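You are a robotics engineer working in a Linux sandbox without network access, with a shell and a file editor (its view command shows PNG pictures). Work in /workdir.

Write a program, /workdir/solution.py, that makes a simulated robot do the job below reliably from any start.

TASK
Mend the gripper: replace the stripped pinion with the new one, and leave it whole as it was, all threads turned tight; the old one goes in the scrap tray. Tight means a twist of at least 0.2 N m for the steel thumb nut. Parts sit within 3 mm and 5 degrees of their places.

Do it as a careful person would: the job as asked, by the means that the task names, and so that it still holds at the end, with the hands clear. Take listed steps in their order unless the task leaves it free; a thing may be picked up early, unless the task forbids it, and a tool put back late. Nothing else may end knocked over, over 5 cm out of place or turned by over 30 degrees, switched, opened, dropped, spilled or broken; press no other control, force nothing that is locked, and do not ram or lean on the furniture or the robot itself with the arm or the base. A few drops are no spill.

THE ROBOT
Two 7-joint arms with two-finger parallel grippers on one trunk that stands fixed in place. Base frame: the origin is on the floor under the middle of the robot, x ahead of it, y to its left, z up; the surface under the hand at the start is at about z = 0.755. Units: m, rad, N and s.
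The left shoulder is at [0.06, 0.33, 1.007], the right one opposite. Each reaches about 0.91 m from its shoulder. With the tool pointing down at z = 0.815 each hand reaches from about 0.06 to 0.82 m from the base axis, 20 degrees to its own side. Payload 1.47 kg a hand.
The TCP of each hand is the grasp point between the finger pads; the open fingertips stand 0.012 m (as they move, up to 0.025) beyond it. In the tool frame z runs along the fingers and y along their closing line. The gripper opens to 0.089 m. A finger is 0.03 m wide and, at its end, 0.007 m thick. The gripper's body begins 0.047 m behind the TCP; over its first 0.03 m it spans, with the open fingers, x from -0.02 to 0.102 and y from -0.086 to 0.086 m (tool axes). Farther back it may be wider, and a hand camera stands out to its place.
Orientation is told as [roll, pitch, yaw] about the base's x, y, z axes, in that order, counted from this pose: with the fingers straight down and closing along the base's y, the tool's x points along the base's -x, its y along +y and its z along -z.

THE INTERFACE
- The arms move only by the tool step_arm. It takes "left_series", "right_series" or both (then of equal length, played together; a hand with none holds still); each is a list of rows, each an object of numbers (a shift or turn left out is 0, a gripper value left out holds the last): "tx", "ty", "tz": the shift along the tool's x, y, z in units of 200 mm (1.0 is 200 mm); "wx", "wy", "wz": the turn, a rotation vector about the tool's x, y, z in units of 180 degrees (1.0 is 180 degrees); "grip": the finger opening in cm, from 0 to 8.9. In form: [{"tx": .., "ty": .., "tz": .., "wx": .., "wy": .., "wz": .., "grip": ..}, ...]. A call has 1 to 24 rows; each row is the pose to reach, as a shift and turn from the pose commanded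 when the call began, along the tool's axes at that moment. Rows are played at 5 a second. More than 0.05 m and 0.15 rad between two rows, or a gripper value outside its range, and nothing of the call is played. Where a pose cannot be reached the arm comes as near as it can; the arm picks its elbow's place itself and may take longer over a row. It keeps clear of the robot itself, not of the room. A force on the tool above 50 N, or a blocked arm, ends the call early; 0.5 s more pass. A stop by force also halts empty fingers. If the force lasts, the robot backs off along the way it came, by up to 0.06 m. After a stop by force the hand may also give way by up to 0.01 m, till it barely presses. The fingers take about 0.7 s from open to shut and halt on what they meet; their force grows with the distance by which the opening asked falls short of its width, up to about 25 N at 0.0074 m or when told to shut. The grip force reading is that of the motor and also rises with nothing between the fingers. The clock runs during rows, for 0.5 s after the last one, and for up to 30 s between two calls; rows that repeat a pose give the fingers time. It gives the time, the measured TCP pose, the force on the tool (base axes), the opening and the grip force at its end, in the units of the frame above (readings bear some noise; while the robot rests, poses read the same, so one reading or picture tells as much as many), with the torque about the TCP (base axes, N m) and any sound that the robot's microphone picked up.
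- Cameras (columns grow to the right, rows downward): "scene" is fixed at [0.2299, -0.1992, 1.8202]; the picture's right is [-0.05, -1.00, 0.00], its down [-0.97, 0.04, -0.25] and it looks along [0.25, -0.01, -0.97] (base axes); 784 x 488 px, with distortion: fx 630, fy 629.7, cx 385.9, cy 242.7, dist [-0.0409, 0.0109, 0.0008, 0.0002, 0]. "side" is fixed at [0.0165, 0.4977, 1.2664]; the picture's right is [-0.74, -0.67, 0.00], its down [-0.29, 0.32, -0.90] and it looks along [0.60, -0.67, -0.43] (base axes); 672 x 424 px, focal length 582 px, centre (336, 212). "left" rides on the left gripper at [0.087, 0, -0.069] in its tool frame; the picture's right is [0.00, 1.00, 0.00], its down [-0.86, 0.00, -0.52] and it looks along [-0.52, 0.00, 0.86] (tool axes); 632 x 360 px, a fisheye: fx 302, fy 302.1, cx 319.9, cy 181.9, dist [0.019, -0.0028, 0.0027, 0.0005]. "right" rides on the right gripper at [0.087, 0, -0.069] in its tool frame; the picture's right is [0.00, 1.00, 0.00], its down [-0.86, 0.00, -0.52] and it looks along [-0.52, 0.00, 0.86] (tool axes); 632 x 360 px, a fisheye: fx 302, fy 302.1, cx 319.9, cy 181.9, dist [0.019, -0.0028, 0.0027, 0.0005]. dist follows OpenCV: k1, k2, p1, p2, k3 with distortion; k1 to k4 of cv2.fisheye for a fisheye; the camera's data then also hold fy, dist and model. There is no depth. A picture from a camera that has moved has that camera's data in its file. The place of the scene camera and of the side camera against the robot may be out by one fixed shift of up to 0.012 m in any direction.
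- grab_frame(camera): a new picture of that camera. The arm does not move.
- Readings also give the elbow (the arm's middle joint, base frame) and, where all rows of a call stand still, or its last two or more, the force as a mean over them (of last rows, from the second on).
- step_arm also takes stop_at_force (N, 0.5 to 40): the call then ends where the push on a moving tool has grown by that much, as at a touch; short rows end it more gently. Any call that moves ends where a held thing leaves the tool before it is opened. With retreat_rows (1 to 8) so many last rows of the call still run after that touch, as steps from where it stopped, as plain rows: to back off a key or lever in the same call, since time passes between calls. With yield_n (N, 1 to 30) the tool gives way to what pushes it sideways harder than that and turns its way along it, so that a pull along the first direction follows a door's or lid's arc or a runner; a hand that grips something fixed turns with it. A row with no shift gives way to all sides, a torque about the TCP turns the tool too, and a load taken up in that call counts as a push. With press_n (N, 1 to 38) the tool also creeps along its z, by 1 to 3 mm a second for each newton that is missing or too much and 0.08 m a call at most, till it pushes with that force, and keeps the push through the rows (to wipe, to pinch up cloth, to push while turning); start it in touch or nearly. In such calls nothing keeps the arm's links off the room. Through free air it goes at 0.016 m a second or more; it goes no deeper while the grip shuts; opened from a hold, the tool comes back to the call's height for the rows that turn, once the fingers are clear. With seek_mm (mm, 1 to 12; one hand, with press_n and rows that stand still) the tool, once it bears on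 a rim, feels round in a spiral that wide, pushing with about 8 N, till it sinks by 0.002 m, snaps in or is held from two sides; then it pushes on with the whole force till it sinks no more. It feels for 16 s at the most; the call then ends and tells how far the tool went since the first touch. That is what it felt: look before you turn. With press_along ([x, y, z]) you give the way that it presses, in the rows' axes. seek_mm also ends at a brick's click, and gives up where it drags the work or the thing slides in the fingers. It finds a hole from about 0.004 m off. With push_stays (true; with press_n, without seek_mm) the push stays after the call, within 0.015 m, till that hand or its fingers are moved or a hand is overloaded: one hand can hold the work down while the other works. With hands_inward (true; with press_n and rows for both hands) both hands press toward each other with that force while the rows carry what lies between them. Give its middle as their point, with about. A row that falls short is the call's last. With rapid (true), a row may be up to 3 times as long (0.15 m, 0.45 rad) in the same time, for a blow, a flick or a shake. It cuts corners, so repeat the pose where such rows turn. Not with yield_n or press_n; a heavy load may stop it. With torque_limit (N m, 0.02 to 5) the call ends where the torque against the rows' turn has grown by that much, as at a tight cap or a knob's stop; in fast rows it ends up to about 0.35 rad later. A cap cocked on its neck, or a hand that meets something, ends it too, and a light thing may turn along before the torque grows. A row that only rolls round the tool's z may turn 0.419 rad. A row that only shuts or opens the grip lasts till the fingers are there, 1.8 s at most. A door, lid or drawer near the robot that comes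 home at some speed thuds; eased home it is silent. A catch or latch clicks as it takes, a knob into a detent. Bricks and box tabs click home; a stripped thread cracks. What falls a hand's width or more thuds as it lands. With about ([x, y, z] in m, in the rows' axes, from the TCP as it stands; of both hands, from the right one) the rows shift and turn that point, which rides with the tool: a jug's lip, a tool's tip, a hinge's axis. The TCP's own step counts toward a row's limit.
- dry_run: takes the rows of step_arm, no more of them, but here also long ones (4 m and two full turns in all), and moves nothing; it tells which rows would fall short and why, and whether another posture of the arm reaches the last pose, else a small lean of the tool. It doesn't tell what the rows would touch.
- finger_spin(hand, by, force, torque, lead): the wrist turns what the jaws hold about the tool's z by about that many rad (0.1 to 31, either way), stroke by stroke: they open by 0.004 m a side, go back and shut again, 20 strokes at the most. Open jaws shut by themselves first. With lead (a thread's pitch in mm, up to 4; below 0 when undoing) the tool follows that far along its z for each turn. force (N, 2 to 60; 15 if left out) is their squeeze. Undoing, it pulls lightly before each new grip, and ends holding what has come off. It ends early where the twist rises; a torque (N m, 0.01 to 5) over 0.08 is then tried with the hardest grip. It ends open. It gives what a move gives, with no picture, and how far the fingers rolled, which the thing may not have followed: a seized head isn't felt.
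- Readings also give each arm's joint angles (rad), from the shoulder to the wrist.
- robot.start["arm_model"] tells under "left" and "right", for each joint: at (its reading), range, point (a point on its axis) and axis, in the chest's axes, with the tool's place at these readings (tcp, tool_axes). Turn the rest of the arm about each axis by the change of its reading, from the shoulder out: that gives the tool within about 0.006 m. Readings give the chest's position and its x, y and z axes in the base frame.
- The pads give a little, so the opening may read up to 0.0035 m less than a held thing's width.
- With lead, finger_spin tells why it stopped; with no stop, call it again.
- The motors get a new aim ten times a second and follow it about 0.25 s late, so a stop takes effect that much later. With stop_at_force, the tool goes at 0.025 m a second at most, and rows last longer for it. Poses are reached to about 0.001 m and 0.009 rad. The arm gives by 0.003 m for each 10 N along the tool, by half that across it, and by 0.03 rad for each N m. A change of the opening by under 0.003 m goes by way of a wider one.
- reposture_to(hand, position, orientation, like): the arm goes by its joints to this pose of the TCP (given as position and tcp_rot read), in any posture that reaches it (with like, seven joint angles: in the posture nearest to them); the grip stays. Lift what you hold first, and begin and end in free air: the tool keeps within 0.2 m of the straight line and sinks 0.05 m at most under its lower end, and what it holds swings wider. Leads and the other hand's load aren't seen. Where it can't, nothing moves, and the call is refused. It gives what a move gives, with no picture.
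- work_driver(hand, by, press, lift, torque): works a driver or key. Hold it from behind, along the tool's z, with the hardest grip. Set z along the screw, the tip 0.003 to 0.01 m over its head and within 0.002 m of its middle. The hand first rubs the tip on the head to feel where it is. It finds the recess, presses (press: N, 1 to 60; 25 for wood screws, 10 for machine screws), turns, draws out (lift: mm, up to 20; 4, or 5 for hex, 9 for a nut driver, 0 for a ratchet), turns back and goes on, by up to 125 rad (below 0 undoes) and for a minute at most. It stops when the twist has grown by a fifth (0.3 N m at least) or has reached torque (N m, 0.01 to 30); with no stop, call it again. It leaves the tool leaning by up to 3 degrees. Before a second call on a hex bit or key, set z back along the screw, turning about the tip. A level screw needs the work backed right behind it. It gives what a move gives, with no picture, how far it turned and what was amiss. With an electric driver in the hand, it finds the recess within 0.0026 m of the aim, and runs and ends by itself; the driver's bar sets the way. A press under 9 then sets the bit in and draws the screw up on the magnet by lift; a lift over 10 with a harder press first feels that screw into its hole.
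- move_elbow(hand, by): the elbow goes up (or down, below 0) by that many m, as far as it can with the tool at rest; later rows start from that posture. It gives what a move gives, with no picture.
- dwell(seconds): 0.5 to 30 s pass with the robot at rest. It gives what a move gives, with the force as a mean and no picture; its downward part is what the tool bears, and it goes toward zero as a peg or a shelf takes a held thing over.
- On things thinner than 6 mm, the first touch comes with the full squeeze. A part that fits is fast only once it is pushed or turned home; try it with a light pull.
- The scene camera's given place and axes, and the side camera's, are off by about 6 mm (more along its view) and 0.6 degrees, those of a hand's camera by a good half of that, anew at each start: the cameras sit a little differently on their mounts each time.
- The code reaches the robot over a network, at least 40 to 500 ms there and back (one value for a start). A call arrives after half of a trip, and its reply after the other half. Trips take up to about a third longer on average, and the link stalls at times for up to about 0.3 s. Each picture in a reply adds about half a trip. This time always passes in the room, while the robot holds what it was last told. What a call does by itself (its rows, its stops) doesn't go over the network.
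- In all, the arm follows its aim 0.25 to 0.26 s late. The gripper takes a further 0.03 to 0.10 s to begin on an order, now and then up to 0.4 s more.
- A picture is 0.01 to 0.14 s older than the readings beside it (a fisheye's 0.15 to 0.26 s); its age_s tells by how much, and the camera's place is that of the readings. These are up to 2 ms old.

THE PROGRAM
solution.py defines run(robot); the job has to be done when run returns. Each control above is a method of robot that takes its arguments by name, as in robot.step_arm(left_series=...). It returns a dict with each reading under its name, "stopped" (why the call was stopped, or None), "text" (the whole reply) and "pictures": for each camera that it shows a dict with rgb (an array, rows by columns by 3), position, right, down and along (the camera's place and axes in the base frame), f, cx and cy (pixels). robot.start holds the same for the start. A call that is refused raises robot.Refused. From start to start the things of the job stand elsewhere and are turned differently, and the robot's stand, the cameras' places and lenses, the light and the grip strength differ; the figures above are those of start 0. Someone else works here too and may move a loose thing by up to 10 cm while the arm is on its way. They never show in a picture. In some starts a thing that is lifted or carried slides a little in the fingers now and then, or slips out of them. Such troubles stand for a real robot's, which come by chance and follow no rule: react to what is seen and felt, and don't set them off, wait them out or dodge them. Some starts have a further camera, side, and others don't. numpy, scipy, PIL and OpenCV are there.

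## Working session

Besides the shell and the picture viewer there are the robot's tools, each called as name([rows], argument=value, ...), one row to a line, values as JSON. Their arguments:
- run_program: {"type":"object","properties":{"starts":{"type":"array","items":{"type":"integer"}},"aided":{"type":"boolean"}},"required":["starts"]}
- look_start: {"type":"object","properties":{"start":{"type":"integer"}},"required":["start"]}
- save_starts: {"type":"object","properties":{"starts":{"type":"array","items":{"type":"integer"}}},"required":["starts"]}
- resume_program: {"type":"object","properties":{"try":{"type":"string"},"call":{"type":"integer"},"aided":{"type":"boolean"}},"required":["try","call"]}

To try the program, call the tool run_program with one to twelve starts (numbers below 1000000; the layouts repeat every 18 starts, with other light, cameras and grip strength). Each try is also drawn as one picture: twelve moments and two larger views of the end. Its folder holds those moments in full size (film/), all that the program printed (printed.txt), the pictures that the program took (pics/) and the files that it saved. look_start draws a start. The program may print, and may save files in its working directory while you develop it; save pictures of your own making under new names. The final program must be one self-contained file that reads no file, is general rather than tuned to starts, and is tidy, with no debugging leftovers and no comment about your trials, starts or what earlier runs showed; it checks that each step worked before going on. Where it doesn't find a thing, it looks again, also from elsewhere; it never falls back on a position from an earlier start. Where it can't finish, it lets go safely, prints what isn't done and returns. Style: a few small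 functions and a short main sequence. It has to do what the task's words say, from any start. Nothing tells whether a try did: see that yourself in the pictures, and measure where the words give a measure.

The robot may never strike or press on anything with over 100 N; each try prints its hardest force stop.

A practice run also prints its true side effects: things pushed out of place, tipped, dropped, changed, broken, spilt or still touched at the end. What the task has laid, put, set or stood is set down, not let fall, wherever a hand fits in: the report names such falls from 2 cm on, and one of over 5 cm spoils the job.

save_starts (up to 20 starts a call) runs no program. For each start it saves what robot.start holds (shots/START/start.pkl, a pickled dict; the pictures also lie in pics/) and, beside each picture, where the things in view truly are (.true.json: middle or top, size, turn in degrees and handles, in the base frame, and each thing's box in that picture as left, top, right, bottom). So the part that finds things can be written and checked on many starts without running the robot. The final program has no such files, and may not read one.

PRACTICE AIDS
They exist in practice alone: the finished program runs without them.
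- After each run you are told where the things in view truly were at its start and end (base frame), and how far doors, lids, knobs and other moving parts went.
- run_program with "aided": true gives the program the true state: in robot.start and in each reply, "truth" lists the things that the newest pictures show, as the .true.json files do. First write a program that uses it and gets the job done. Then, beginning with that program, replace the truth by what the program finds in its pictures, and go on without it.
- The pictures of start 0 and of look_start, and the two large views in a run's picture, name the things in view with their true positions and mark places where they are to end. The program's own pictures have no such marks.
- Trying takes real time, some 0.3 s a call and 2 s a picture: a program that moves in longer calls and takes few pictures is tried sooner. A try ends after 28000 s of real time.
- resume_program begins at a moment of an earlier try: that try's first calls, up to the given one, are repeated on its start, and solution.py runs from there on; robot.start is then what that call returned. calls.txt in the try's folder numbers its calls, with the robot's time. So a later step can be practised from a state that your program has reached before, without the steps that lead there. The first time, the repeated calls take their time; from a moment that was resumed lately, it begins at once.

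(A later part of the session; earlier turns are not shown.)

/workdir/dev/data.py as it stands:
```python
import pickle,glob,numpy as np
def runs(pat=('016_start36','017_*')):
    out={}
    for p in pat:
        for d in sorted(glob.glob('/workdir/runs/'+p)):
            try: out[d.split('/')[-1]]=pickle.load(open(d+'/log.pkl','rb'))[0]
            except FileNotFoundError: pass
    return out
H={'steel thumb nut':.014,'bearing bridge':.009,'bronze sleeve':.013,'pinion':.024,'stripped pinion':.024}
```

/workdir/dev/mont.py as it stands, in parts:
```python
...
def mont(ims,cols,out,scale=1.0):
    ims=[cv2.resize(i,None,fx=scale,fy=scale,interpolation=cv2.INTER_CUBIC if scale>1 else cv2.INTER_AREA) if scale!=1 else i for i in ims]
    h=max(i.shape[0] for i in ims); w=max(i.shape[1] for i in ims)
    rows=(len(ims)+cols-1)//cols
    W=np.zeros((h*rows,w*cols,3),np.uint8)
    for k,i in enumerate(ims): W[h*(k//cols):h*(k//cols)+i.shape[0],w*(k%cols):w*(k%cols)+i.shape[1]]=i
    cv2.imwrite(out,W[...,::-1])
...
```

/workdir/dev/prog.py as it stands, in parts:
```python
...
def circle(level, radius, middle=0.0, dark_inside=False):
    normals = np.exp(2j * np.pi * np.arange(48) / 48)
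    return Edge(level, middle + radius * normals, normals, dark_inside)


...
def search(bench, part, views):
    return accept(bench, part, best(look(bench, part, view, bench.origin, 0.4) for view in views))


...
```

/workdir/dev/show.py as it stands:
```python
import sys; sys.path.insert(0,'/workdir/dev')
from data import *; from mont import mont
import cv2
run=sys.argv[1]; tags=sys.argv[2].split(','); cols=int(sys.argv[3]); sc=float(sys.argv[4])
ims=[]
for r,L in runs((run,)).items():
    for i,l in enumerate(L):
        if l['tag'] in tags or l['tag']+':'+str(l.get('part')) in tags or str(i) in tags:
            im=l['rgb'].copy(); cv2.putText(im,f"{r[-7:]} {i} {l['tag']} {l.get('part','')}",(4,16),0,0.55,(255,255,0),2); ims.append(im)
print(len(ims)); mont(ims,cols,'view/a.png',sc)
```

```bash
cd /workdir; grep -n -A28 "> scrap" runs/025_start54/notes.txt | head -60 | cut -c1-190; echo; grep -B2 -A30 "STOP.*held thing" runs/025_start64/notes.txt | cut -c1-190
```

```text
236:[ 169  426.6]   > scrap stripped pinion(hand [0.6201, -0.1204, 0.815] 90)
237-[ 170  429.0]     PIC 19
238-[ 171  429.0]     = find_patch <[0.5801, 0.0896, 0.755] yaw 90.0 s 0.45>  
239-[ 171  429.0]     = find_tray True  
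240-[ 171  429.0]     > set_down stripped pinion(hand [0.6201, -0.1204, 0.815] 90) [0.5801, 0.0896, 0.759]
241-[ 173  436.2]       STOP [0.5801, 0.0913, 0.7972] stopped in row 12 (right hand): the force on the tool changed by as much as was asked; the commanded pose now 
242-[ 176  439.7]     < set_down None stripped pinion(table [0.5801, 0.0896, 0.759] 90) TRUE off [-0.1, 2.4, 0.0] yaw -90.0 tilt 0 
243-[ 176  439.7]     PIC 20
244-[ 177  439.7]     = find_patch <[0.5801, 0.0916, 0.755] yaw 90.0 s 0.38>  
245-[ 177  439.7]     = find_tray False  
246-[ 177  439.7]     TROUBLE scrap the stripped pinion is not seen in the tray
247-[ 177  439.7]   > let_go stripped pinion(table [0.5801, 0.0896, 0.759] 90)
248-[ 179  443.7]   > take stripped pinion(table [0.5801, 0.0896, 0.759] 90)
249-[ 179  443.7]     > use right
250-[ 179  443.7]     > approach_loose stripped pinion(table [0.5801, 0.0896, 0.759] 90)
251-[ 179  443.7]       > find_loose stripped pinion(table [0.5801, 0.0896, 0.759] 90)
252-[ 179  443.7]         = best_heading 1.5708  
253-[ 180  445.4]         PIC 21
254-[ 181  445.4]         = look <[0.5798, 0.0912, 0.759] yaw -0.3 s 0.75>  
255-[ 181  445.4]         = accept True stripped pinion(table [0.5798, 0.0912, 0.759] -0) TRUE off [0.2, 0.8, 0.0] yaw -90.0 tilt 0 
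256-[ 181  445.4]       = best_heading 1.5708  
257-[ 183  450.1]       PIC 22
258-[ 184  450.1]       = look <[0.5804, 0.091, 0.759] yaw 0.4 s 0.99>  
259-[ 184  450.1]       = accept True stripped pinion(table [0.5804, 0.091, 0.759] 0) TRUE off [-0.4, 1.0, 0.0] yaw -90.0 tilt 0 
260-[ 184  450.1]     < approach_loose 1.5708  cpu 1.4
261-[ 184  450.1]     > reach_for stripped pinion(table [0.5804, 0.091, 0.759] 0) 1.5708
262-[ 187  455.2]       = settle None err [0.4, -0.2, -0.2] 
263-[ 191  461.9]       = settle None err [-0.4, 0.3, 0.4] 
264-[ 192  463.8]     PIC 23
--
268:[ 195  468.1]   > scrap stripped pinion(hand [0.5804, 0.091, 0.759] 0)
269-[ 196  469.5]     PIC 24
270-[ 197  469.5]     = find_patch <[0.5801, 0.0916, 0.755] yaw 90.0 s 0.39>  
271-[ 197  469.5]     = find_tray True  
272-[ 197  469.5]     > set_down stripped pinion(hand [0.5804, 0.091, 0.759] 0) [0.5801, 0.0916, 0.759]
273-[ 199  476.6]       STOP [0.582, 0.0907, 0.7973] stopped in row 11 (right hand): the force on the tool changed by as much as was asked; the commanded pose now 
274-[ 202  480.0]     < set_down None stripped pinion(table [0.5801, 0.0916, 0.759] 90) TRUE off [1.9, -1.6, 0.0] yaw -90.0 tilt 0 
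275-[ 202  480.0]     PIC 25
276-[ 203  480.0]     = find_patch <[0.5801, 0.0916, 0.755] yaw 90.0 s 0.35>  
277-[ 203  480.0]     = find_tray False  
278-[ 203  480.0]     TROUBLE scrap the stripped pinion is not seen in the tray
279-[ 203  480.0]   > let_go stripped pinion(table [0.5801, 0.0916, 0.759] 90)
280-[ 205  484.0]   > take stripped pinion(table [0.5801, 0.0916, 0.759] 90)
281-[ 205  484.0]     > use right
282-[ 205  484.0]     > approach_loose stripped pinion(table [0.5801, 0.0916, 0.759] 90)
283-[ 205  484.0]       > find_loose stripped pinion(table [0.5801, 0.0916, 0.759] 90)
284-[ 205  484.0]         = best_heading 1.5708  
285-[ 206  485.6]         PIC 26
286-[ 207  485.6]         = look <[0.5818, 0.0902, 0.759] yaw -0.1 s 0.75>  
287-[ 207  485.6]         = accept True stripped pinion(table [0.5818, 0.0902, 0.759] -0) TRUE off [0.2, -0.2, 0.0] yaw -90.0 tilt 0 
288-[ 207  485.6]       = best_heading 1.5708  
289-[ 209  490.4]       PIC 27
290-[ 210  490.4]       = look <[0.5817, 0.0899, 0.759] yaw 0.1 s 1.01>  
291-[ 210  490.4]       = accept True stripped pinion(table [0.5817, 0.0899, 0.759] 0) TRUE off [0.3, 0.1, 0.0] yaw -90.0 tilt 0 
292-[ 210  490.4]     < approach_loose 1.5708  cpu 1.4
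293-[ 210  490.4]     > reach_for stripped pinion(table [0.5817, 0.0899, 0.759] 0) 1.5708
294-[ 212  494.0]       = settle None err [0.2, -0.2, 0.3] 
295-[ 215  499.3]       = settle None err [0.0, -0.4, -0.1] 
296-[ 216  500.7]     PIC 28
--

[ 253  541.6]   < take None offset [0.0001, 0.0007, 0.038] turn 113.5 cpu 2.9
[ 253  541.6]   > fit new pinion(hand [0.5462, -0.0851, 0.7551] 8)
[ 253  544.1]     STOP [0.5663, -0.0543, 0.9321] stopped in row 8 (left hand): the held thing left the tool; the commanded pose is now the measured one
[ 254  544.1]     TROUBLE fit the left hand was stopped in row 8 (left hand): the held thing left the tool; the commanded pose is now the measured one
[ 254  544.1]   > let_go new pinion(hand [0.5462, -0.0851, 0.7551] 8)
[ 256  547.1]   > take new pinion(seat [0.5663, -0.0545, 0.7551] 8)
[ 256  547.1]     > use left
[ 256  547.1]     > find_seated new pinion(seat [0.5663, -0.0545, 0.7551] 8)
[ 257  552.2]       PIC 28
[ 258  552.2]       = find_height <[0.6208, 0.0298, 0.8243] yaw 5.6 s 0.29>  cpu 1.8
[ 258  552.2]     < find_seated False new pinion(seat [0.5663, -0.0545, 0.7551] 90) TRUE off [-46.3, 51.5, -0.1] yaw 173.0 tilt 0 cpu 1.9
[ 258  552.2]     > approach_loose new pinion(table [0.5663, -0.0545, 0.7551] 90)
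[ 258  552.2]       > find_loose new pinion(table [0.5663, -0.0545, 0.7551] 90)
[ 258  552.2]         = best_heading 1.5708  
[ 259  556.6]         PIC 29
[ 260  556.6]         = look <[0.6459, -0.0506, 0.7551] yaw 18.9 s 0.45>  
[ 260  556.6]         = accept False new pinion(table [0.5663, -0.0545, 0.7551] 90) TRUE off [-46.3, 51.5, -0.1] yaw 173.0 tilt 0 
[ 260  556.6]         > search new pinion(table [0.5663, -0.0545, 0.7551] 90) views_from
[ 261  559.9]           PIC 30
[ 262  559.9]           = look <[0.3784, -0.0409, 0.7551] yaw 51.7 s 0.29>  cpu 3.4
[ 263  565.8]           PIC 31
[ 264  565.8]           = look <[0.6744, 0.1066, 0.7551] yaw 0.8 s 0.34>  cpu 3.2
[ 265  571.9]           PIC 32
[ 266  571.9]           = look <[0.3279, -0.104, 0.7551] yaw 20.3 s 0.37>  cpu 3.4
[ 267  578.2]           PIC 33
[ 268  578.2]           = look <[0.6483, 0.1081, 0.7551] yaw 6.7 s 0.40>  cpu 3.2
[ 269  586.2]           PIC 34
[ 270  586.2]           = look <[0.6429, 0.3633, 0.7551] yaw 21.4 s 0.45>  cpu 3.6
[ 270  586.2]           = accept False new pinion(table [0.5663, -0.0545, 0.7551] 90) TRUE off [-46.3, 51.5, -0.1] yaw 173.0 tilt 0 
[ 270  586.2]         < search False  cpu 16.9
[ 270  586.2]         TROUBLE find_loose the new pinion is not to be seen
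[ 270  586.2]       TROUBLE approach_loose the new pinion is not to be seen
[ 270  586.2]     TROUBLE take the new pinion is not to be seen
```

```bash
cd /workdir; cat dev/mont.py; python dev/show.py 025_start64 28,29,31,33 2 1.2
```

```text
import sys,cv2,numpy as np
def mont(ims,cols,out,scale=1.0):
    ims=[cv2.resize(i,None,fx=scale,fy=scale,interpolation=cv2.INTER_CUBIC if scale>1 else cv2.INTER_AREA) if scale!=1 else i for i in ims]
    h=max(i.shape[0] for i in ims); w=max(i.shape[1] for i in ims)
    rows=(len(ims)+cols-1)//cols
    W=np.zeros((h*rows,w*cols,3),np.uint8)
    for k,i in enumerate(ims): W[h*(k//cols):h*(k//cols)+i.shape[0],w*(k%cols):w*(k%cols)+i.shape[1]]=i
    cv2.imwrite(out,W[...,::-1])
if __name__=='__main__':
    mont([cv2.imread(f)[...,::-1] for f in sys.argv[4:]],int(sys.argv[2]),sys.argv[1],float(sys.argv[3]))
4
```

View /workdir/view/a.png

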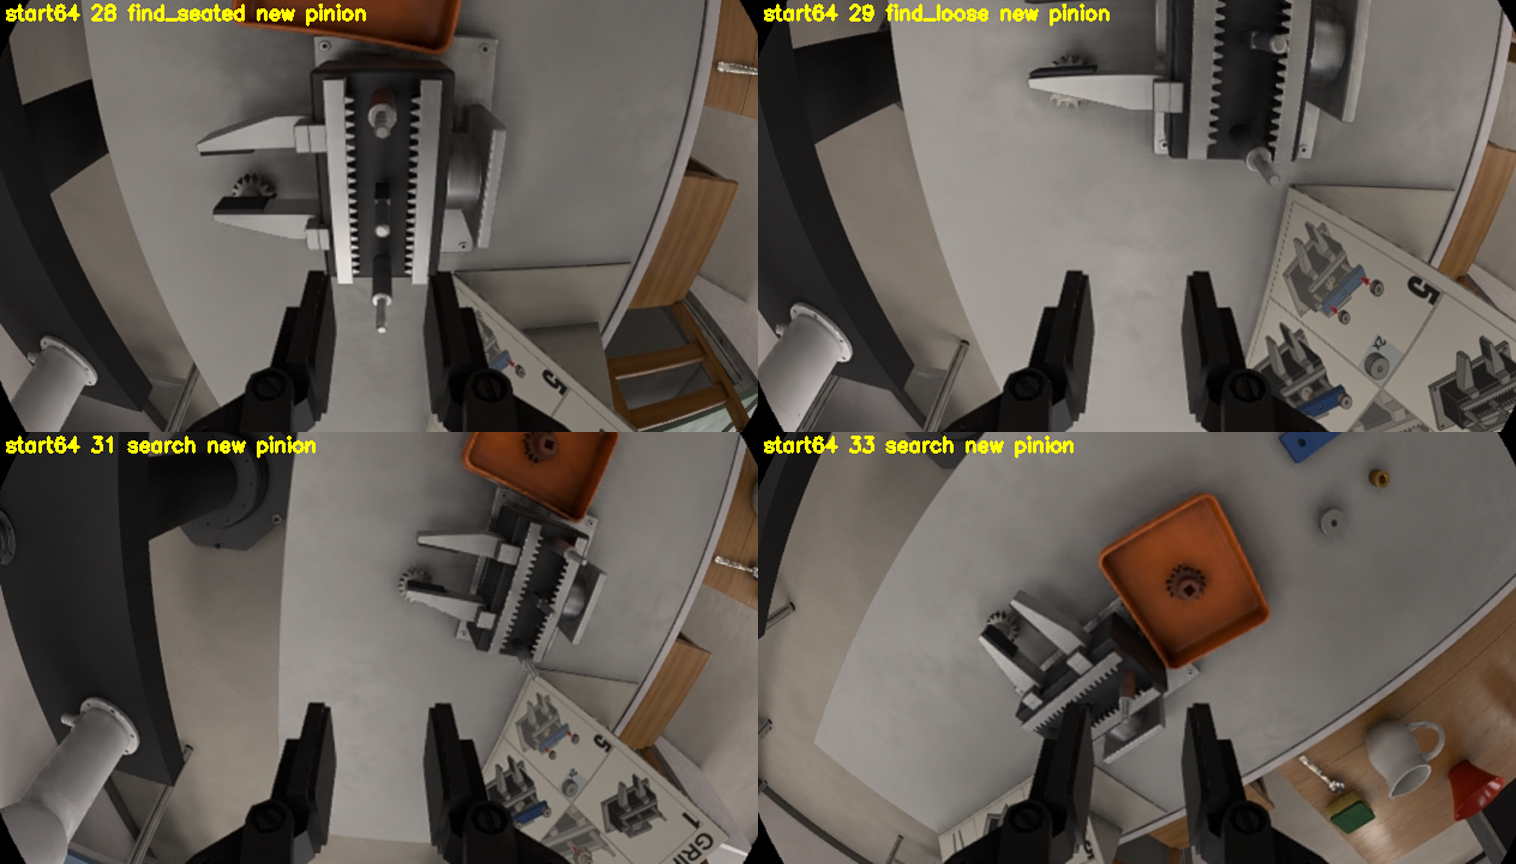

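```bash
cd /workdir; grep -v "find_edges" runs/025_start58/notes.txt | awk '/> transfer new pinion/{f=1} f' | cut -c1-170 | grep -v "PIC\|> use\|best_heading" | head -190
```

```text
[ 173  365.2] > transfer new pinion(table [0.4652, -0.2978, 0.7549] 81) fit
[ 173  365.2]   > take new pinion(table [0.4652, -0.2978, 0.7549] 81)
[ 173  365.2]     > approach_loose new pinion(table [0.4652, -0.2978, 0.7549] 81)
[ 173  365.2]       > find_loose new pinion(table [0.4652, -0.2978, 0.7549] 81)
[ 175  369.2]         = look <[0.4644, -0.2979, 0.7549] yaw 81.4 s 0.95>  
[ 175  369.2]         = accept True new pinion(table [0.4644, -0.2979, 0.7549] 81) TRUE off [-0.4, -0.1, 0.1] yaw 81.0 tilt 0 
[ 178  372.9]       = look <[0.4649, -0.2985, 0.7549] yaw 81.3 s 1.30>  
[ 178  372.9]       = accept True new pinion(table [0.4649, -0.2985, 0.7549] 81) TRUE off [-0.9, 0.5, 0.1] yaw 81.0 tilt 0 
[ 178  372.9]     < approach_loose 1.5708  cpu 1.7
[ 178  372.9]     > reach_for new pinion(table [0.4649, -0.2985, 0.7549] 81) 1.5708
[ 180  375.3]       = settle None err [0.1, 0.5, -0.0] 
[ 183  379.5]       = settle None err [0.5, -0.3, 0.3] 
[ 185  381.0]     > lift new pinion(table [0.4649, -0.2985, 0.7549] 81)
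[ 187  384.1]   < take None offset [-0.0004, 0.0005, 0.0382] turn -8.7 cpu 1.8
[ 187  384.1]   > fit new pinion(hand [0.4649, -0.2985, 0.7549] 81)
[ 189  386.3]     = find_height <[0.5703, -0.0702, 0.8943] yaw 90.1 s 1.46>  
[ 190  387.5]     = settle None err [-0.1, -0.5, -0.3] 
[ 191  388.5]     > press_home right new pinion(hand [0.4649, -0.2985, 0.7549] 81) 0.8532
[ 191  391.1]       STOP [0.5706, -0.0705, 0.8731] stopped in row 10 (right hand): the force on the tool changed by as much as was asked; the commanded pose now 
[ 194  400.3]     < press_home None short -0.9 
[ 195  401.7]     > find_seated new pinion(seat [0.4649, -0.2985, 0.7549] 81)
[ 198  404.3]       = find_height <[0.5702, -0.0701, 0.8146] yaw 2.1 s 0.83>  cpu 1.9
[ 198  404.3]     < find_seated True new pinion(seat [0.5704, -0.0701, 0.8149] 2) TRUE off [-0.4, 0.1, 0.1] yaw 92.0 tilt 0 cpu 2.0
[ 198  404.3]   < fit None offset [-0.0004, 0.0005, 0.0382] turn -8.7 cpu 2.1
[ 198  404.3] > transfer sleeve(table [0.4784, -0.2381, 0.7549] 90) fit
[ 198  404.3]   > take sleeve(table [0.4784, -0.2381, 0.7549] 90)
[ 198  404.3]     > approach_loose sleeve(table [0.4784, -0.2381, 0.7549] 90)
[ 198  404.3]       > find_loose sleeve(table [0.4784, -0.2381, 0.7549] 90)
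[ 200  409.7]         = look <[0.4798, -0.2363, 0.7549] yaw 0.0 s 0.98>  
[ 200  409.7]         = accept True sleeve(table [0.4798, -0.2363, 0.7549] 0) TRUE off [-0.8, -0.7, -0.4] yaw -90.0 tilt 0 
[ 203  413.1]       = look <[0.4802, -0.2371, 0.7549] yaw 0.0 s 1.12>  
[ 203  413.1]       = accept True sleeve(table [0.4802, -0.2371, 0.7549] 0) TRUE off [-1.2, 0.1, -0.4] yaw -90.0 tilt 0 
[ 203  413.1]     < approach_loose 2.6180  cpu 1.6
[ 203  413.1]     > reach_for sleeve(table [0.4802, -0.2371, 0.7549] 0) 2.6180
[ 206  416.3]       = settle None err [-0.0, 0.3, -0.5] 
[ 210  420.9]       = settle None err [-0.3, 0.2, -0.8] 
[ 212  422.4]     > lift sleeve(table [0.4802, -0.2371, 0.7549] 0)
[ 214  425.6]   < take None offset [-0.0, 0.0002, 0.0263] turn -150.0 cpu 1.7
[ 214  425.6]   > fit sleeve(hand [0.4802, -0.2371, 0.7549] 0)
[ 216  428.2]     = find_height <[0.571, -0.0707, 0.9012] yaw -59.9 s 1.84>  
[ 219  431.6]     = settle None err [0.6, -0.2, 0.2] 
[ 220  432.6]     > press_home right sleeve(hand [0.4802, -0.2371, 0.7549] 0) 0.8655
[ 220  434.0]       STOP [0.5709, -0.0703, 0.8859] stopped in row 4 (right hand): the force on the tool changed by as much as was asked; the commanded pose now l
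[ 221  437.4]       STOP [0.5705, -0.0711, 0.8654] stopped in row 2 (right hand): it sank and bears again, or is held from two sides; the commanded pose is now t
[ 222  437.4]     < press_home None short -0.1 
[ 223  438.4]     > find_seated sleeve(seat [0.4802, -0.2371, 0.7549] 0)
[ 226  441.1]       = find_height <[0.5706, -0.0701, 0.8396] yaw 0.0 s 1.33>  
[ 226  441.1]     < find_seated True sleeve(seat [0.5704, -0.0701, 0.8389] 0) TRUE off [-0.4, 0.1, -0.4] yaw -150.0 tilt 0 
[ 226  441.1]   < fit None offset [-0.0, 0.0002, 0.0263] turn -150.0 
[ 226  441.1] > transfer bridge(table [0.4024, -0.1941, 0.7549] 90) fit
[ 226  441.1]   > take bridge(table [0.4024, -0.1941, 0.7549] 90)
[ 226  441.1]     > approach_loose bridge(table [0.4024, -0.1941, 0.7549] 90)
[ 226  441.1]       > find_loose bridge(table [0.4024, -0.1941, 0.7549] 90)
[ 228  443.5]         = look <[0.4034, -0.1931, 0.7549] yaw 89.6 s 1.35>  cpu 1.0
[ 228  443.5]         = accept True bridge(table [0.4034, -0.1931, 0.7549] 90) TRUE off [-0.4, -0.9, -0.4] yaw -90.0 tilt 0 
[ 231  447.1]       = look <[0.4032, -0.1946, 0.7549] yaw 90.3 s 1.56>  
[ 231  447.1]       = accept True bridge(table [0.4032, -0.1946, 0.7549] 90) TRUE off [-0.2, 0.6, -0.4] yaw -90.0 tilt 0 
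[ 231  447.1]     < approach_loose 1.5631  cpu 2.2
[ 231  447.1]     > reach_for bridge(table [0.4032, -0.1946, 0.7549] 90) 1.5631
[ 234  451.5]       = settle None err [0.3, -0.2, 0.3] 
[ 238  456.1]       = settle None err [0.3, -0.1, -0.2] 
[ 240  457.8]     > lift bridge(table [0.4032, -0.1946, 0.7549] 90)
[ 242  461.1]   < take None offset [-0.0009, 0.0003, 0.0263] turn 0.7 cpu 2.3
[ 242  461.1]   > fit bridge(hand [0.4032, -0.1946, 0.7549] 90)
[ 244  463.1]     = find_height <[0.5707, -0.07, 0.9065] yaw 90.1 s 1.16>  
[ 246  465.5]     = settle None err [-0.0, 0.4, 0.8] 
[ 247  466.3]     > press_home right bridge(hand [0.4032, -0.1946, 0.7549] 90) 0.8785
[ 247  467.6]       STOP [0.5699, -0.0695, 0.8991] stopped in row 4 (right hand): the force on the tool changed by as much as was asked; the commanded pose now l
[ 248  475.4]       STOP [0.5691, -0.0701, 0.8796] stopped in row 2 (right hand): it sank and bears again, or is held from two sides; the commanded pose is now t
[ 249  475.4]     < press_home None short 1.1 
[ 250  476.4]     > find_seated bridge(seat [0.4032, -0.1946, 0.7549] 90)
[ 253  478.6]       = find_patch <[0.5704, -0.0671, 0.8529] yaw 90.0 s 0.95>  
[ 253  478.6]       = find_height <[0.5696, -0.0701, 0.8539] yaw 89.8 s 0.74>  cpu 5.1
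[ 253  478.6]     < find_seated True bridge(seat [0.5704, -0.0701, 0.8529] 90) TRUE off [-0.4, 0.1, -0.4] yaw -90.0 tilt 0 cpu 5.2
[ 253  478.6]   < fit None offset [-0.0009, 0.0003, 0.0263] turn 0.7 cpu 5.6
[ 253  478.6] > transfer right nut(table [0.4104, 0.0379, 0.7549] 90) fit
[ 253  478.6]   > take right nut(table [0.4104, 0.0379, 0.7549] 90)
[ 253  478.6]     > approach_loose right nut(table [0.4104, 0.0379, 0.7549] 90)
[ 253  478.6]       > find_loose right nut(table [0.4104, 0.0379, 0.7549] 90)
[ 255  486.0]         = look <[0.4109, 0.0381, 0.7549] yaw 0.0 s 1.27>  
[ 255  486.0]         = accept True right nut(table [0.4109, 0.0381, 0.7549] 0) TRUE off [0.1, -0.1, 0.1] yaw -175.0 tilt 0 
[ 258  489.1]       = look <[0.4107, 0.037, 0.7549] yaw 0.0 s 1.66>  
[ 258  489.1]       = accept True right nut(table [0.4107, 0.037, 0.7549] 0) TRUE off [0.3, 1.0, 0.1] yaw -175.0 tilt 0 
[ 258  489.1]     < approach_loose 1.5708  
[ 258  489.1]     > reach_for right nut(table [0.4107, 0.037, 0.7549] 0) 1.5708
[ 260  491.4]       = settle None err [0.4, -0.3, 0.3] 
[ 262  494.2]       = settle None err [-0.5, 0.3, -0.1] 
[ 264  495.7]     > lift right nut(table [0.4107, 0.037, 0.7549] 0)
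[ 266  498.9]   < take None offset [-0.0001, 0.0006, 0.0278] turn -90.0 
[ 266  498.9]   > fit right nut(hand [0.4107, 0.037, 0.7549] 0)
[ 268  500.9]     = find_height <[0.5709, -0.1226, 0.9038] yaw 0.1 s 1.78>  
[ 269  502.1]     = settle None err [0.3, -0.1, -0.9] 
[ 270  503.1]     > press_home right right nut(hand [0.4107, 0.037, 0.7549] 0) 0.8965
[ 270  504.8]       STOP [0.5701, -0.1227, 0.8959] stopped in row 5 (right hand): the force on the tool changed by as much as was asked; the commanded pose now l
[ 271  504.8]     < press_home None short -0.6 
[ 271  504.8]     > screw_tight right nut(seat [0.4107, 0.037, 0.7549] 0)
[ 271  504.8]       > turn_nut right nut(seat [0.4107, 0.037, 0.7549] 0) -56.5487
[ 297  575.0]         STOP [0.5698, -0.1223, 0.8883] stopped in row 9 (right hand): the torque grew by the amount asked; the commanded pose is now the measured one
[ 299  577.4]       < turn_nut 37.8769  
[ 306  584.4]       = settle None err [0.6, 0.7, 0.2] 
[ 307  589.5]       STOP [0.5709, -0.1224, 0.8901] stopped in row 12 (right hand): the torque grew by the amount asked; the commanded pose is now the measured on
[ 310  593.5]     > find_seated right nut(seat [0.4107, 0.037, 0.7549] 0)
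[ 313  596.7]       = find_height <[0.5703, -0.1221, 0.8624] yaw 0.0 s 1.45>  
[ 313  596.7]     < find_seated True right nut(seat [0.5705, -0.1221, 0.8619] 0) TRUE off [-0.5, 0.1, 0.1] yaw 165.0 tilt 0 
[ 313  596.7]   < fit None offset [-0.0001, 0.0006, 0.0278] turn -90.0 
[ 313  596.7] > transfer left nut(table [0.4944, -0.3821, 0.7549] 90) fit
[ 313  596.7]   > take left nut(table [0.4944, -0.3821, 0.7549] 90)
[ 313  596.7]     > approach_loose left nut(table [0.4944, -0.3821, 0.7549] 90)
[ 313  596.7]       > find_loose left nut(table [0.4944, -0.3821, 0.7549] 90)
[ 315  600.5]         = look <[0.495, -0.382, 0.7549] yaw 0.0 s 1.12>  
[ 315  600.5]         = accept True left nut(table [0.495, -0.382, 0.7549] 0) TRUE off [0.0, 0.0, 0.1] yaw 154.0 tilt 0 
[ 318  604.2]       = look <[0.4956, -0.3826, 0.7549] yaw 0.0 s 1.27>  
[ 318  604.2]       = accept True left nut(table [0.4956, -0.3826, 0.7549] 0) TRUE off [-0.6, 0.6, 0.1] yaw 154.0 tilt 0 
[ 318  604.2]     < approach_loose 2.6180  cpu 2.1
[ 318  604.2]     > reach_for left nut(table [0.4956, -0.3826, 0.7549] 0) 2.6180
[ 320  606.4]       = settle None err [0.0, -0.0, 0.3] 
[ 326  613.3]       = settle None err [0.1, 0.1, 0.0] 
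[ 328  614.3]     > lift left nut(table [0.4956, -0.3826, 0.7549] 0)
[ 330  617.5]   < take None offset [-0.0003, 0.0002, 0.0279] turn -150.0 cpu 2.2
[ 330  617.5]   > fit left nut(hand [0.4956, -0.3826, 0.7549] 0)
[ 332  620.4]     = find_height <[0.5687, -0.0179, 0.9046] yaw -59.9 s 1.76>  
[ 334  622.6]     = settle None err [-0.4, -0.1, 0.1] 
[ 335  623.6]     > press_home right left nut(hand [0.4956, -0.3826, 0.7549] 0) 0.8957
[ 335  625.1]       STOP [0.5704, -0.018, 0.9003] stopped in row 4 (right hand): the force on the tool changed by as much as was asked; the commanded pose now l
[ 337  642.5]     < press_home None short -3.4 
[ 337  642.5]     > screw_tight left nut(seat [0.4956, -0.3826, 0.7549] 0)
[ 337  642.5]       > turn_nut left nut(seat [0.4956, -0.3826, 0.7549] 0) -56.5487
[ 345  667.6]         STOP [0.5694, -0.017, 0.8877] stopped in row 6 (right hand): the torque grew by the amount asked; the commanded pose is now the measured one
[ 347  669.4]       < turn_nut 11.5379  
[ 347  669.4]       TROUBLE screw_tight the left nut does not run down its thread
[ 347  669.4]     TROUBLE fit the left nut does not run down its thread
[ 347  669.4]   > let_go left nut(seat [0.4956, -0.3826, 0.7549] 0)
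[ 350  673.2]   > take left nut(seat [0.4956, -0.3826, 0.7549] 0)
[ 350  673.2]     > find_seated left nut(seat [0.4956, -0.3826, 0.7549] 0)
[ 352  676.9]       = find_height <[0.5702, -0.0181, 0.8668] yaw 0.0 s 1.48>  
[ 352  676.9]     < find_seated True left nut(seat [0.5704, -0.0181, 0.8668] 0) TRUE off [-0.4, 0.1, -0.8] yaw 155.0 tilt 0 
[ 352  676.9]     > reach_for left nut(seat [0.5704, -0.0181, 0.8668] 0) 1.5724
[ 354  679.1]       = settle None err [-0.4, 0.5, -0.0] 
[ 356  681.9]       = settle None err [0.3, 0.1, 0.6] 
[ 356  681.9]     > unscrew left nut(seat [0.5704, -0.0181, 0.8668] 0)
[ 356  681.9]       > turn_nut left nut(seat [0.5704, -0.0181, 0.8668] 0) 14.9425
[ 368  713.5]       < turn_nut inf  
[ 370  715.5]       = settle None err [0.2, -0.1, 0.5] 
[ 372  716.5]     > lift left nut(seat [0.5704, -0.0181, 0.8679] 0)
[ 374  719.2]   < take None offset [-0.001, 0.0001, 0.0284] turn -18.0 
[ 374  719.2]   > fit left nut(hand [0.5704, -0.0181, 0.8679] 0)
[ 376  722.0]     = find_height <[0.5709, -0.0185, 0.9048] yaw 72.1 s 1.84>  
[ 377  723.3]     = settle None err [-0.1, 0.5, -0.4] 
[ 378  724.5]     > press_home right left nut(hand [0.5704, -0.0181, 0.8679] 0) 0.8959
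[ 378  726.2]       STOP [0.57, -0.0173, 0.8964] stopped in row 5 (right hand): the force on the tool changed by as much as was asked; the commanded pose now l
[ 379  726.2]     < press_home None short 0.5 
[ 379  726.2]     > screw_tight left nut(seat [0.5704, -0.0181, 0.8679] 0)
[ 379  726.2]       > turn_nut left nut(seat [0.5704, -0.0181, 0.8679] 0) -56.5487
[ 405  797.0]         STOP [0.5702, -0.0181, 0.89] stopped in row 5 (right hand): the torque grew by the amount asked; the commanded pose is now the measured one
[ 407  798.7]       < turn_nut 38.0418  
[ 409  800.7]       = settle None err [-0.3, -0.2, 0.0] 
[ 410  803.4]       STOP [0.5706, -0.018, 0.89] stopped in row 4 (right hand): the torque grew by the amount asked; the commanded pose is now the measured one
[ 413  807.4]     > find_seated left nut(seat [0.5704, -0.0181, 0.8679] 0)
[ 416  811.4]       = find_height <[0.5703, -0.0181, 0.8621] yaw 0.0 s 1.34>  
[ 416  811.4]     < find_seated True left nut(seat [0.5704, -0.0181, 0.8619] 0) TRUE off [-0.4, 0.1, 0.1] yaw 87.0 tilt 0 
[ 416  811.4]   < fit None offset [-0.001, 0.0001, 0.0284] turn -18.0 
```

```bash
cd /workdir; grep -h -i "tight\|turns\|twist" runs/017_*/notes.txt | head -40
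```

```text
  tight [ 0.03 -0.01  0.22] [([0.4, 0.031, 0.762], -120.0), ([0.57, -0.122, 0.869], -76.0)]
  tight [-0.1   0.06  0.18] [([0.57, -0.018, 0.869], -143.0), ([0.57, -0.122, 0.869], -76.0)]
  tight [-0.08  0.02  0.18] [([0.471, 0.09, 0.762], -103.0), ([0.62, -0.072, 0.869], -55.0)]
  tight [-0.04  0.    0.09] [([0.62, 0.032, 0.869], -126.0), ([0.62, -0.072, 0.869], -55.0)]
  tight [ 0.02 -0.02  0.07] [([0.62, 0.239, 0.762], -78.0), ([0.52, 0.028, 0.869], -62.0)]
  tight [-0.02  0.03  0.06] [([0.52, 0.132, 0.869], -97.0), ([0.52, 0.028, 0.869], -62.0)]
  tight [0.   0.06 0.01] [([0.57, 0.32, 0.762], -52.0), ([0.42, 0.178, 0.869], -72.0)]
  tight [ 0.03 -0.04  0.12] [([0.42, 0.282, 0.869], -67.0), ([0.42, 0.178, 0.869], -72.0)]
  tight [-0.01  0.02  0.01] [([0.3, 0.03, 0.762], -48.0), ([0.47, -0.122, 0.869], 168.0)]
  tight [-0.06  0.02  0.11] [([0.47, -0.018, 0.869], -68.0), ([0.47, -0.122, 0.869], 168.0)]
  tight [-0.04  0.07  0.1 ] [([0.401, -0.019, 0.762], -166.0), ([0.57, -0.172, 0.869], 163.0)]
  tight [ 0.06 -0.06  0.17] [([0.57, -0.068, 0.869], 172.0), ([0.57, -0.172, 0.869], 163.0)]
  tight [0.02 0.   0.14] [([0.52, -0.26, 0.762], -119.0), ([0.57, -0.122, 0.869], -94.0)]
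  tight [0.01 0.01 0.16] [([0.57, -0.018, 0.869], 167.0), ([0.57, -0.122, 0.869], -94.0)]
  tight [-0.01  0.03  0.07] [([0.33, 0.039, 0.762], -49.0), ([0.47, -0.122, 0.869], 161.0)]
  tight [-0.05 -0.01  0.09] [([0.47, -0.018, 0.869], -67.0), ([0.47, -0.122, 0.869], 161.0)]
  tight [ 0.   -0.05  0.24] [([0.62, 0.19, 0.762], -54.0), ([0.52, -0.022, 0.869], -42.0)]
  tight [ 0.01 -0.04  0.21] [([0.52, 0.082, 0.869], -78.0), ([0.52, -0.022, 0.869], -43.0)]
  tight [ 0.   -0.01  0.12] [([0.59, -0.261, 0.762], -147.0), ([0.62, -0.122, 0.869], -112.0)]
  tight [0.05 0.   0.14] [([0.62, -0.018, 0.869], -166.0), ([0.62, -0.122, 0.869], -112.0)]
```

```bash
cd /workdir; cat > dev/grips.py <<'EOF'
import pickle,sys,glob,re,numpy as np
for d in sorted(glob.glob(f'/workdir/runs/{sys.argv[1]}*')):
    L,C=pickle.load(open(d+'/log.pkl','rb')); A,_=pickle.load(open(d+'/more.pkl','rb'))
    out=[]
    for c,a in zip(C,A):
        for k,rows in a[0].items():
            if len(rows)==1 and 'grip' in rows[0] and 'tx' not in rows[0]:
                f=re.search(c[1]+r'_gripper_force: ([-\d.]+)',a[1]).group(1)
                out.append(f"{10*rows[0]['grip']:.1f}>{1000*c[6]:.1f}/{f}")
    print(d[-7:],' '.join(out[:26]))
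EOF
python dev/grips.py 025; python - <<'EOF'
import pickle
A,_=pickle.load(open('/workdir/runs/025_start56/more.pkl','rb'))
print(A[157][1][:1500])
EOF
```

```text
start54 0.0>0.0/11.0 21.8>25.1/8.0 38.8>38.9/0.0 21.8>25.8/9.8 38.8>39.5/0.0 23.8>28.0/9.9 40.8>40.8/0.0 12.5>16.1/7.9 29.5>29.7/0.0 15.5>19.4/8.4 32.5>32.8/0.0 32.5>32.8/0.1 15.5>18.8/7.8 32.5>32.7/0.0 32.5>32.7/0.1 15.5>19.2/7.3 32.5>33.1/0.1 32.5>33.1/0.0 15.5>18.9/8.0 32.5>32.0/0.1 32.5>32.0/0.1 15.5>19.2/9.4 32.5>32.9/0.0 32.5>32.9/0.0 15.5>19.3/10.4 32.5>32.7/0.1
start55 0.0>0.0/22.9 21.8>25.7/16.2 38.8>39.2/0.1 21.8>25.8/16.0 38.8>38.8/0.0 23.8>28.0/16.3 40.8>40.7/0.0 23.8>28.1/16.9 40.8>40.6/0.2 12.5>16.0/13.8 29.5>29.3/0.1 15.5>19.0/13.2 32.5>32.4/0.0 15.5>19.0/13.6 0.0>19.0/28.0 29.5>29.0/0.1 12.5>16.0/13.6 29.5>28.9/0.0 29.5>28.6/0.0 29.5>29.1/0.0 29.5>28.7/0.1 29.5>28.8/0.1 29.5>29.0/0.1 29.5>28.6/0.0
start56 0.0>0.0/19.6 21.8>25.8/13.7 38.8>39.3/0.1 21.8>25.3/10.7 38.8>38.5/0.0 23.8>28.1/16.1 40.8>40.7/0.0 12.5>16.0/13.3 29.5>29.3/0.0 29.5>29.3/0.0 29.5>29.3/0.1 29.5>29.3/0.1 29.5>29.7/1.0 29.5>29.0/0.1 29.5>29.0/0.1
start57 0.0>0.0/16.6 21.8>25.3/11.0 38.8>39.2/0.1 21.8>26.2/11.3 38.8>39.0/0.1 23.8>28.1/11.4 40.8>41.0/0.1 12.5>15.8/11.2 29.5>29.1/0.0 12.5>16.3/11.1 29.5>29.6/0.0 15.5>19.1/11.4 32.5>32.9/0.0 32.5>32.9/0.1 15.5>19.3/11.4 32.5>32.9/0.0 32.5>32.9/0.2 15.5>19.1/11.0 32.5>32.7/0.0 32.5>32.7/0.2 15.5>19.0/11.6 32.5>32.9/0.1 32.5>32.9/0.0 15.5>19.2/11.6 32.5>32.7/0.1 32.5>32.7/0.1
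start58 0.0>0.0/22.5 21.8>25.9/11.4 38.8>39.3/0.0 21.8>26.0/10.9 38.8>38.3/0.0 23.8>28.2/13.6 40.8>40.8/0.1 12.5>16.0/12.0 29.5>29.3/0.0 15.5>19.3/11.0 32.5>32.5/0.2 15.5>18.9/10.5 0.0>18.9/27.6 29.5>29.3/0.1 12.5>16.7/13.6 0.0>16.7/27.9 26.5>26.5/0.1 23.8>28.0/14.4 0.0>28.0/27.8 37.8>37.5/0.0 21.8>26.1/10.9 0.0>26.1/26.6 0.0>26.2/28.0 35.8>35.9/0.0 21.8>25.9/11.0 0.0>25.9/27.0
start59 0.0>0.0/21.6 21.8>25.3/8.7 38.8>39.2/0.0 21.8>26.1/9.5 38.8>38.3/0.1 23.8>27.7/11.5 40.8>40.8/0.1 12.5>16.1/10.6 29.5>29.5/0.0 15.5>19.3/10.8 32.5>33.0/0.1 32.5>33.0/0.1 15.5>19.0/10.6 32.5>33.0/0.1 32.5>33.0/0.1 15.5>19.1/10.7 32.5>32.9/0.0 32.5>32.9/0.1 15.5>19.1/10.6 32.5>32.8/0.0 32.5>32.8/0.1 15.5>19.1/10.3 32.5>32.8/0.0 32.5>32.8/0.0 15.5>19.2/10.5 32.5>32.9/0.1
start60 0.0>0.0/20.9 21.8>26.0/9.2 38.8>38.1/0.1 21.8>25.9/10.6 38.8>39.4/0.1 23.8>28.1/11.2 40.8>40.6/0.1 12.5>16.1/9.7 29.5>29.5/0.0 15.5>19.3/10.4 32.5>32.9/0.1 32.5>32.9/0.0 15.5>19.3/10.4 0.0>19.3/25.9 29.5>29.3/0.1 12.5>16.7/10.4 0.0>16.7/25.4 26.5>26.2/0.1 23.8>27.7/10.9 0.0>27.7/25.6 37.8>37.6/0.0 21.8>25.9/9.7 0.0>25.9/25.4 0.0>25.8/26.2 35.8>36.1/0.1 21.8>26.2/10.6
start61 0.0>0.0/23.0 21.8>25.6/13.5 38.8>38.9/0.2 21.8>25.2/10.8 38.8>38.9/0.0 23.8>28.0/16.3 40.8>40.7/0.1 12.5>15.7/14.3 29.5>29.7/0.2 15.5>19.2/13.4 32.5>32.9/0.0 32.5>32.9/0.1 15.5>18.9/13.2 32.5>32.7/0.1 32.5>32.7/0.0 15.5>19.2/13.1 32.5>32.9/0.0 32.5>32.9/0.0 15.5>19.3/13.6 32.5>32.6/0.1 32.5>32.6/0.0 15.5>19.2/13.3 32.5>32.7/0.1 32.5>32.7/0.2 15.5>19.1/13.5 32.5>32.8/0.0
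start62 0.0>0.0/19.2 21.8>25.1/8.2 38.8>39.0/0.0 21.8>25.9/10.8 38.8>39.2/0.2 23.8>28.0/11.7 40.8>40.8/0.1 12.5>15.7/11.1 29.5>29.5/0.1 15.5>19.1/10.9 32.5>32.7/0.0 32.5>32.7/0.1 15.5>19.3/11.3 32.5>32.8/0.1 32.5>32.8/0.2 15.5>19.4/10.5 32.5>33.0/0.0 32.5>33.0/0.2 15.5>19.2/11.3 32.5>32.9/0.0 32.5>32.9/0.0 15.5>19.1/10.5 32.5>33.0/0.1 32.5>33.0/0.0 15.5>19.3/10.7 32.5>32.8/0.1
start63 0.0>0.4/22.6 21.8>26.1/9.5 38.8>38.5/0.1 21.8>25.3/7.6 38.8>38.9/0.1 23.8>28.1/11.2 40.8>40.6/0.0 12.5>16.0/8.0 29.5>30.2/0.1 15.5>19.2/7.9 32.5>32.7/0.0 15.5>19.0/8.0 0.0>19.0/23.9 29.5>29.3/0.1 12.5>16.4/10.6 0.0>16.4/26.9 26.5>26.4/0.0 23.8>28.0/12.0 0.0>28.0/26.2 37.8>37.7/0.1 21.8>25.0/7.9 0.0>25.0/25.9 0.0>26.0/26.9 35.8>35.9/0.0 21.8>26.1/9.1 0.0>26.1/25.4
start64 0.0>0.0/22.8 21.8>25.7/10.3 38.8>39.0/0.1 21.8>26.0/12.2 38.8>39.1/0.1 23.8>28.0/12.9 40.8>41.1/0.0 12.5>16.1/11.1 29.5>29.6/0.0 15.5>19.4/11.0 32.5>33.0/0.1 15.5>18.7/8.4 32.5>32.2/0.1 32.5>33.0/0.0 15.5>19.4/11.0 32.5>32.9/0.0 32.5>32.9/0.1 32.5>32.9/0.1 32.5>32.9/0.0 32.5>32.9/0.0 32.5>32.9/0.0
start70 0.0>0.0/19.2 21.8>26.1/13.4 38.8>39.1/0.0 38.8>39.1/0.1 38.8>39.1/0.1 38.8>39.1/0.0 38.8>39.1/0.1 38.8>39.1/0.1 38.8>39.1/0.0
t: 339.6
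left_position: [0.2998, 0.5498, 1.1499]
left_tcp_rot: [-0.002, -0.002, -1.642]
left_contact_force: [0.0, -0.7, -0.2]
left_moment: [-0.01, -0.01, 0.02]
left_gripper_width: 0.0889
left_gripper_force: 0.1
left_joint angles: [-0.714, -0.468, -0.019, 1.958, -0.009, 1.653, 0.768]
left_elbow: [-0.0057, 0.274, 1.291]
right_position: [0.6191, -0.0214, 0.9326]
right_tcp_rot: [0.004, 0.004, -1.569]
right_contact_force: [0.3, 0.1, 0.2]
right_moment: [-0.03, -0.01, 0.01]
right_gripper_width: 0.0126
right_gripper_force: 0.1
right_joint angles: [0.36, 0.627, 0.213, 1.279, -0.129, 1.246, -0.998]
right_elbow: [0.2549, -0.2441, 1.2147]
right joints allow a turn about the tool's z of: [4.363, -2.269]
chest position: [-0.0001, -0.0, 1.0071]
chest axes: [[1.0, 0.0, 0.0], [0.0, 1.0, 0.0], [0.0, 0.0, 1.0]]
heard: thud
stopped in row 3 (right hand): the held thing left the tool; the commanded pose is now the measured one
```

```bash
cd /workdir; python - <<'EOF'
import pickle,glob,re,numpy as np
for d in sorted(glob.glob('runs/025*')):
    L,C=pickle.load(open(d+'/log.pkl','rb')); A,M=pickle.load(open(d+'/more.pkl','rb'))
    last=None
    for k,(c,a) in enumerate(zip(C,A)):
        h=re.search(r'heard: (.*)',a[1] or '')
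        if h: print(d[-7:],k,c[3],'heard',h.group(1),np.round(c[4],3))
        t=[l for l in c[9] if l[0]=='scrap tray']
        if t:
            t=np.array(t[0][1:4])
            if last is not None and np.abs(t-last).max()>0.0015: print(d[-7:],k,c[3],'tray',last,t,c[0],c[2],np.round(c[4],3),c[6],c[7])
            last=t
EOF
grep -B14 "TROUBLE approach_loose the new pinion is no" runs/025_start60/notes.txt | cut -c1-170
```

```text
start55 136 307.4 heard thud [ 0.501 -0.436  0.932]
start55 247 468.9 heard thud [ 0.57  -0.07   0.933]
start56 157 339.6 heard thud [ 0.619 -0.021  0.933]
start64 253 544.1 heard thud [ 0.566 -0.054  0.932]
start70 82 212.4 heard thud [0.588 0.144 0.931]
start70 82 212.4 tray [0.48  0.24  0.769] [0.476 0.241 0.769] step_arm {} [0.588 0.144 0.931] 0.0219 [0.4, 0.0, 0.2]
start70 83 214.5 heard thud, thud [0.587 0.142 0.93 ]
[ 173  356.4]     = accept True stripped pinion(table [0.4801, 0.1905, 0.7589] 82) TRUE off [-0.1, -0.5, 0.1] yaw -98.0 tilt 0 
[ 173  356.4] > transfer new pinion(table [0.42, -0.1905, 0.7549] 6) fit
[ 173  356.4]   > take new pinion(table [0.42, -0.1905, 0.7549] 6)
[ 173  356.4]     > use right
[ 173  356.4]     > approach_loose new pinion(table [0.42, -0.1905, 0.7549] 6)
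[ 173  356.4]       > find_loose new pinion(table [0.42, -0.1905, 0.7549] 6)
[ 173  356.4]         = best_heading 1.5708  
[ 174  360.1]         PIC 21
[ 175  360.1]         = look <[0.4196, -0.1902, 0.7549] yaw 5.6 s 0.95>  
[ 175  360.1]         = accept True new pinion(table [0.4196, -0.1902, 0.7549] 6) TRUE off [-0.6, -0.8, 0.1] yaw 96.0 tilt 0 
[ 175  360.1]       = best_heading 1.5708  
[ 177  363.6]       PIC 22
[ 178  363.6]       = look <[0.4157, -0.1906, 0.7549] yaw 67.3 s 0.20>  
[ 178  363.6]       = accept False new pinion(table [0.4196, -0.1902, 0.7549] 6) TRUE off [-54.6, -6.8, 0.1] yaw 96.0 tilt 0 
[ 178  363.6]       TROUBLE approach_loose the new pinion is no longer there
```

```bash
cd /workdir; cat > dev/maps.py <<'EOF'
import pickle,glob,sys,numpy as np,cv2
sys.path.insert(0,'/workdir/dev'); from mont import mont
ims=[]
for d in sorted(glob.glob(f'/workdir/runs/{sys.argv[1]}*')):
    L,C=pickle.load(open(d+'/log.pkl','rb')); A,M=pickle.load(open(d+'/more.pkl','rb'))
    if M is None or M['bare'] is None: continue
    im=np.zeros((221,221,3),np.uint8); im[...,1]=M['bare']*110; im[...,0]=(M['headroom']<0)*160
    im=cv2.resize(im,None,fx=2,fy=2,interpolation=0)
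    def px(p): q=(np.array(p[:2])-M['origin'][:2])/0.002+221; return int(q[1]),int(q[0])
    for c in C:
        for l in c[9]:
            if l[0] in('scrap tray','scrap'): continue
            cv2.circle(im,px(l[1:3]),3,{'steel thumb nut':(200,200,200),'bearing bridge':(80,120,255),'bronze sleeve':(255,200,0),'pinion':(255,255,255)}.get(l[0],(255,80,80)),-1)
    im=np.ascontiguousarray(im[::-1,::-1]); cv2.putText(im,d.split('_')[-1],(4,16),0,0.6,(255,255,0),2); ims.append(im)
mont(ims,4,'/workdir/view/a.png',0.85)
EOF
python dev/maps.py 025
```

```text
(no output)
```

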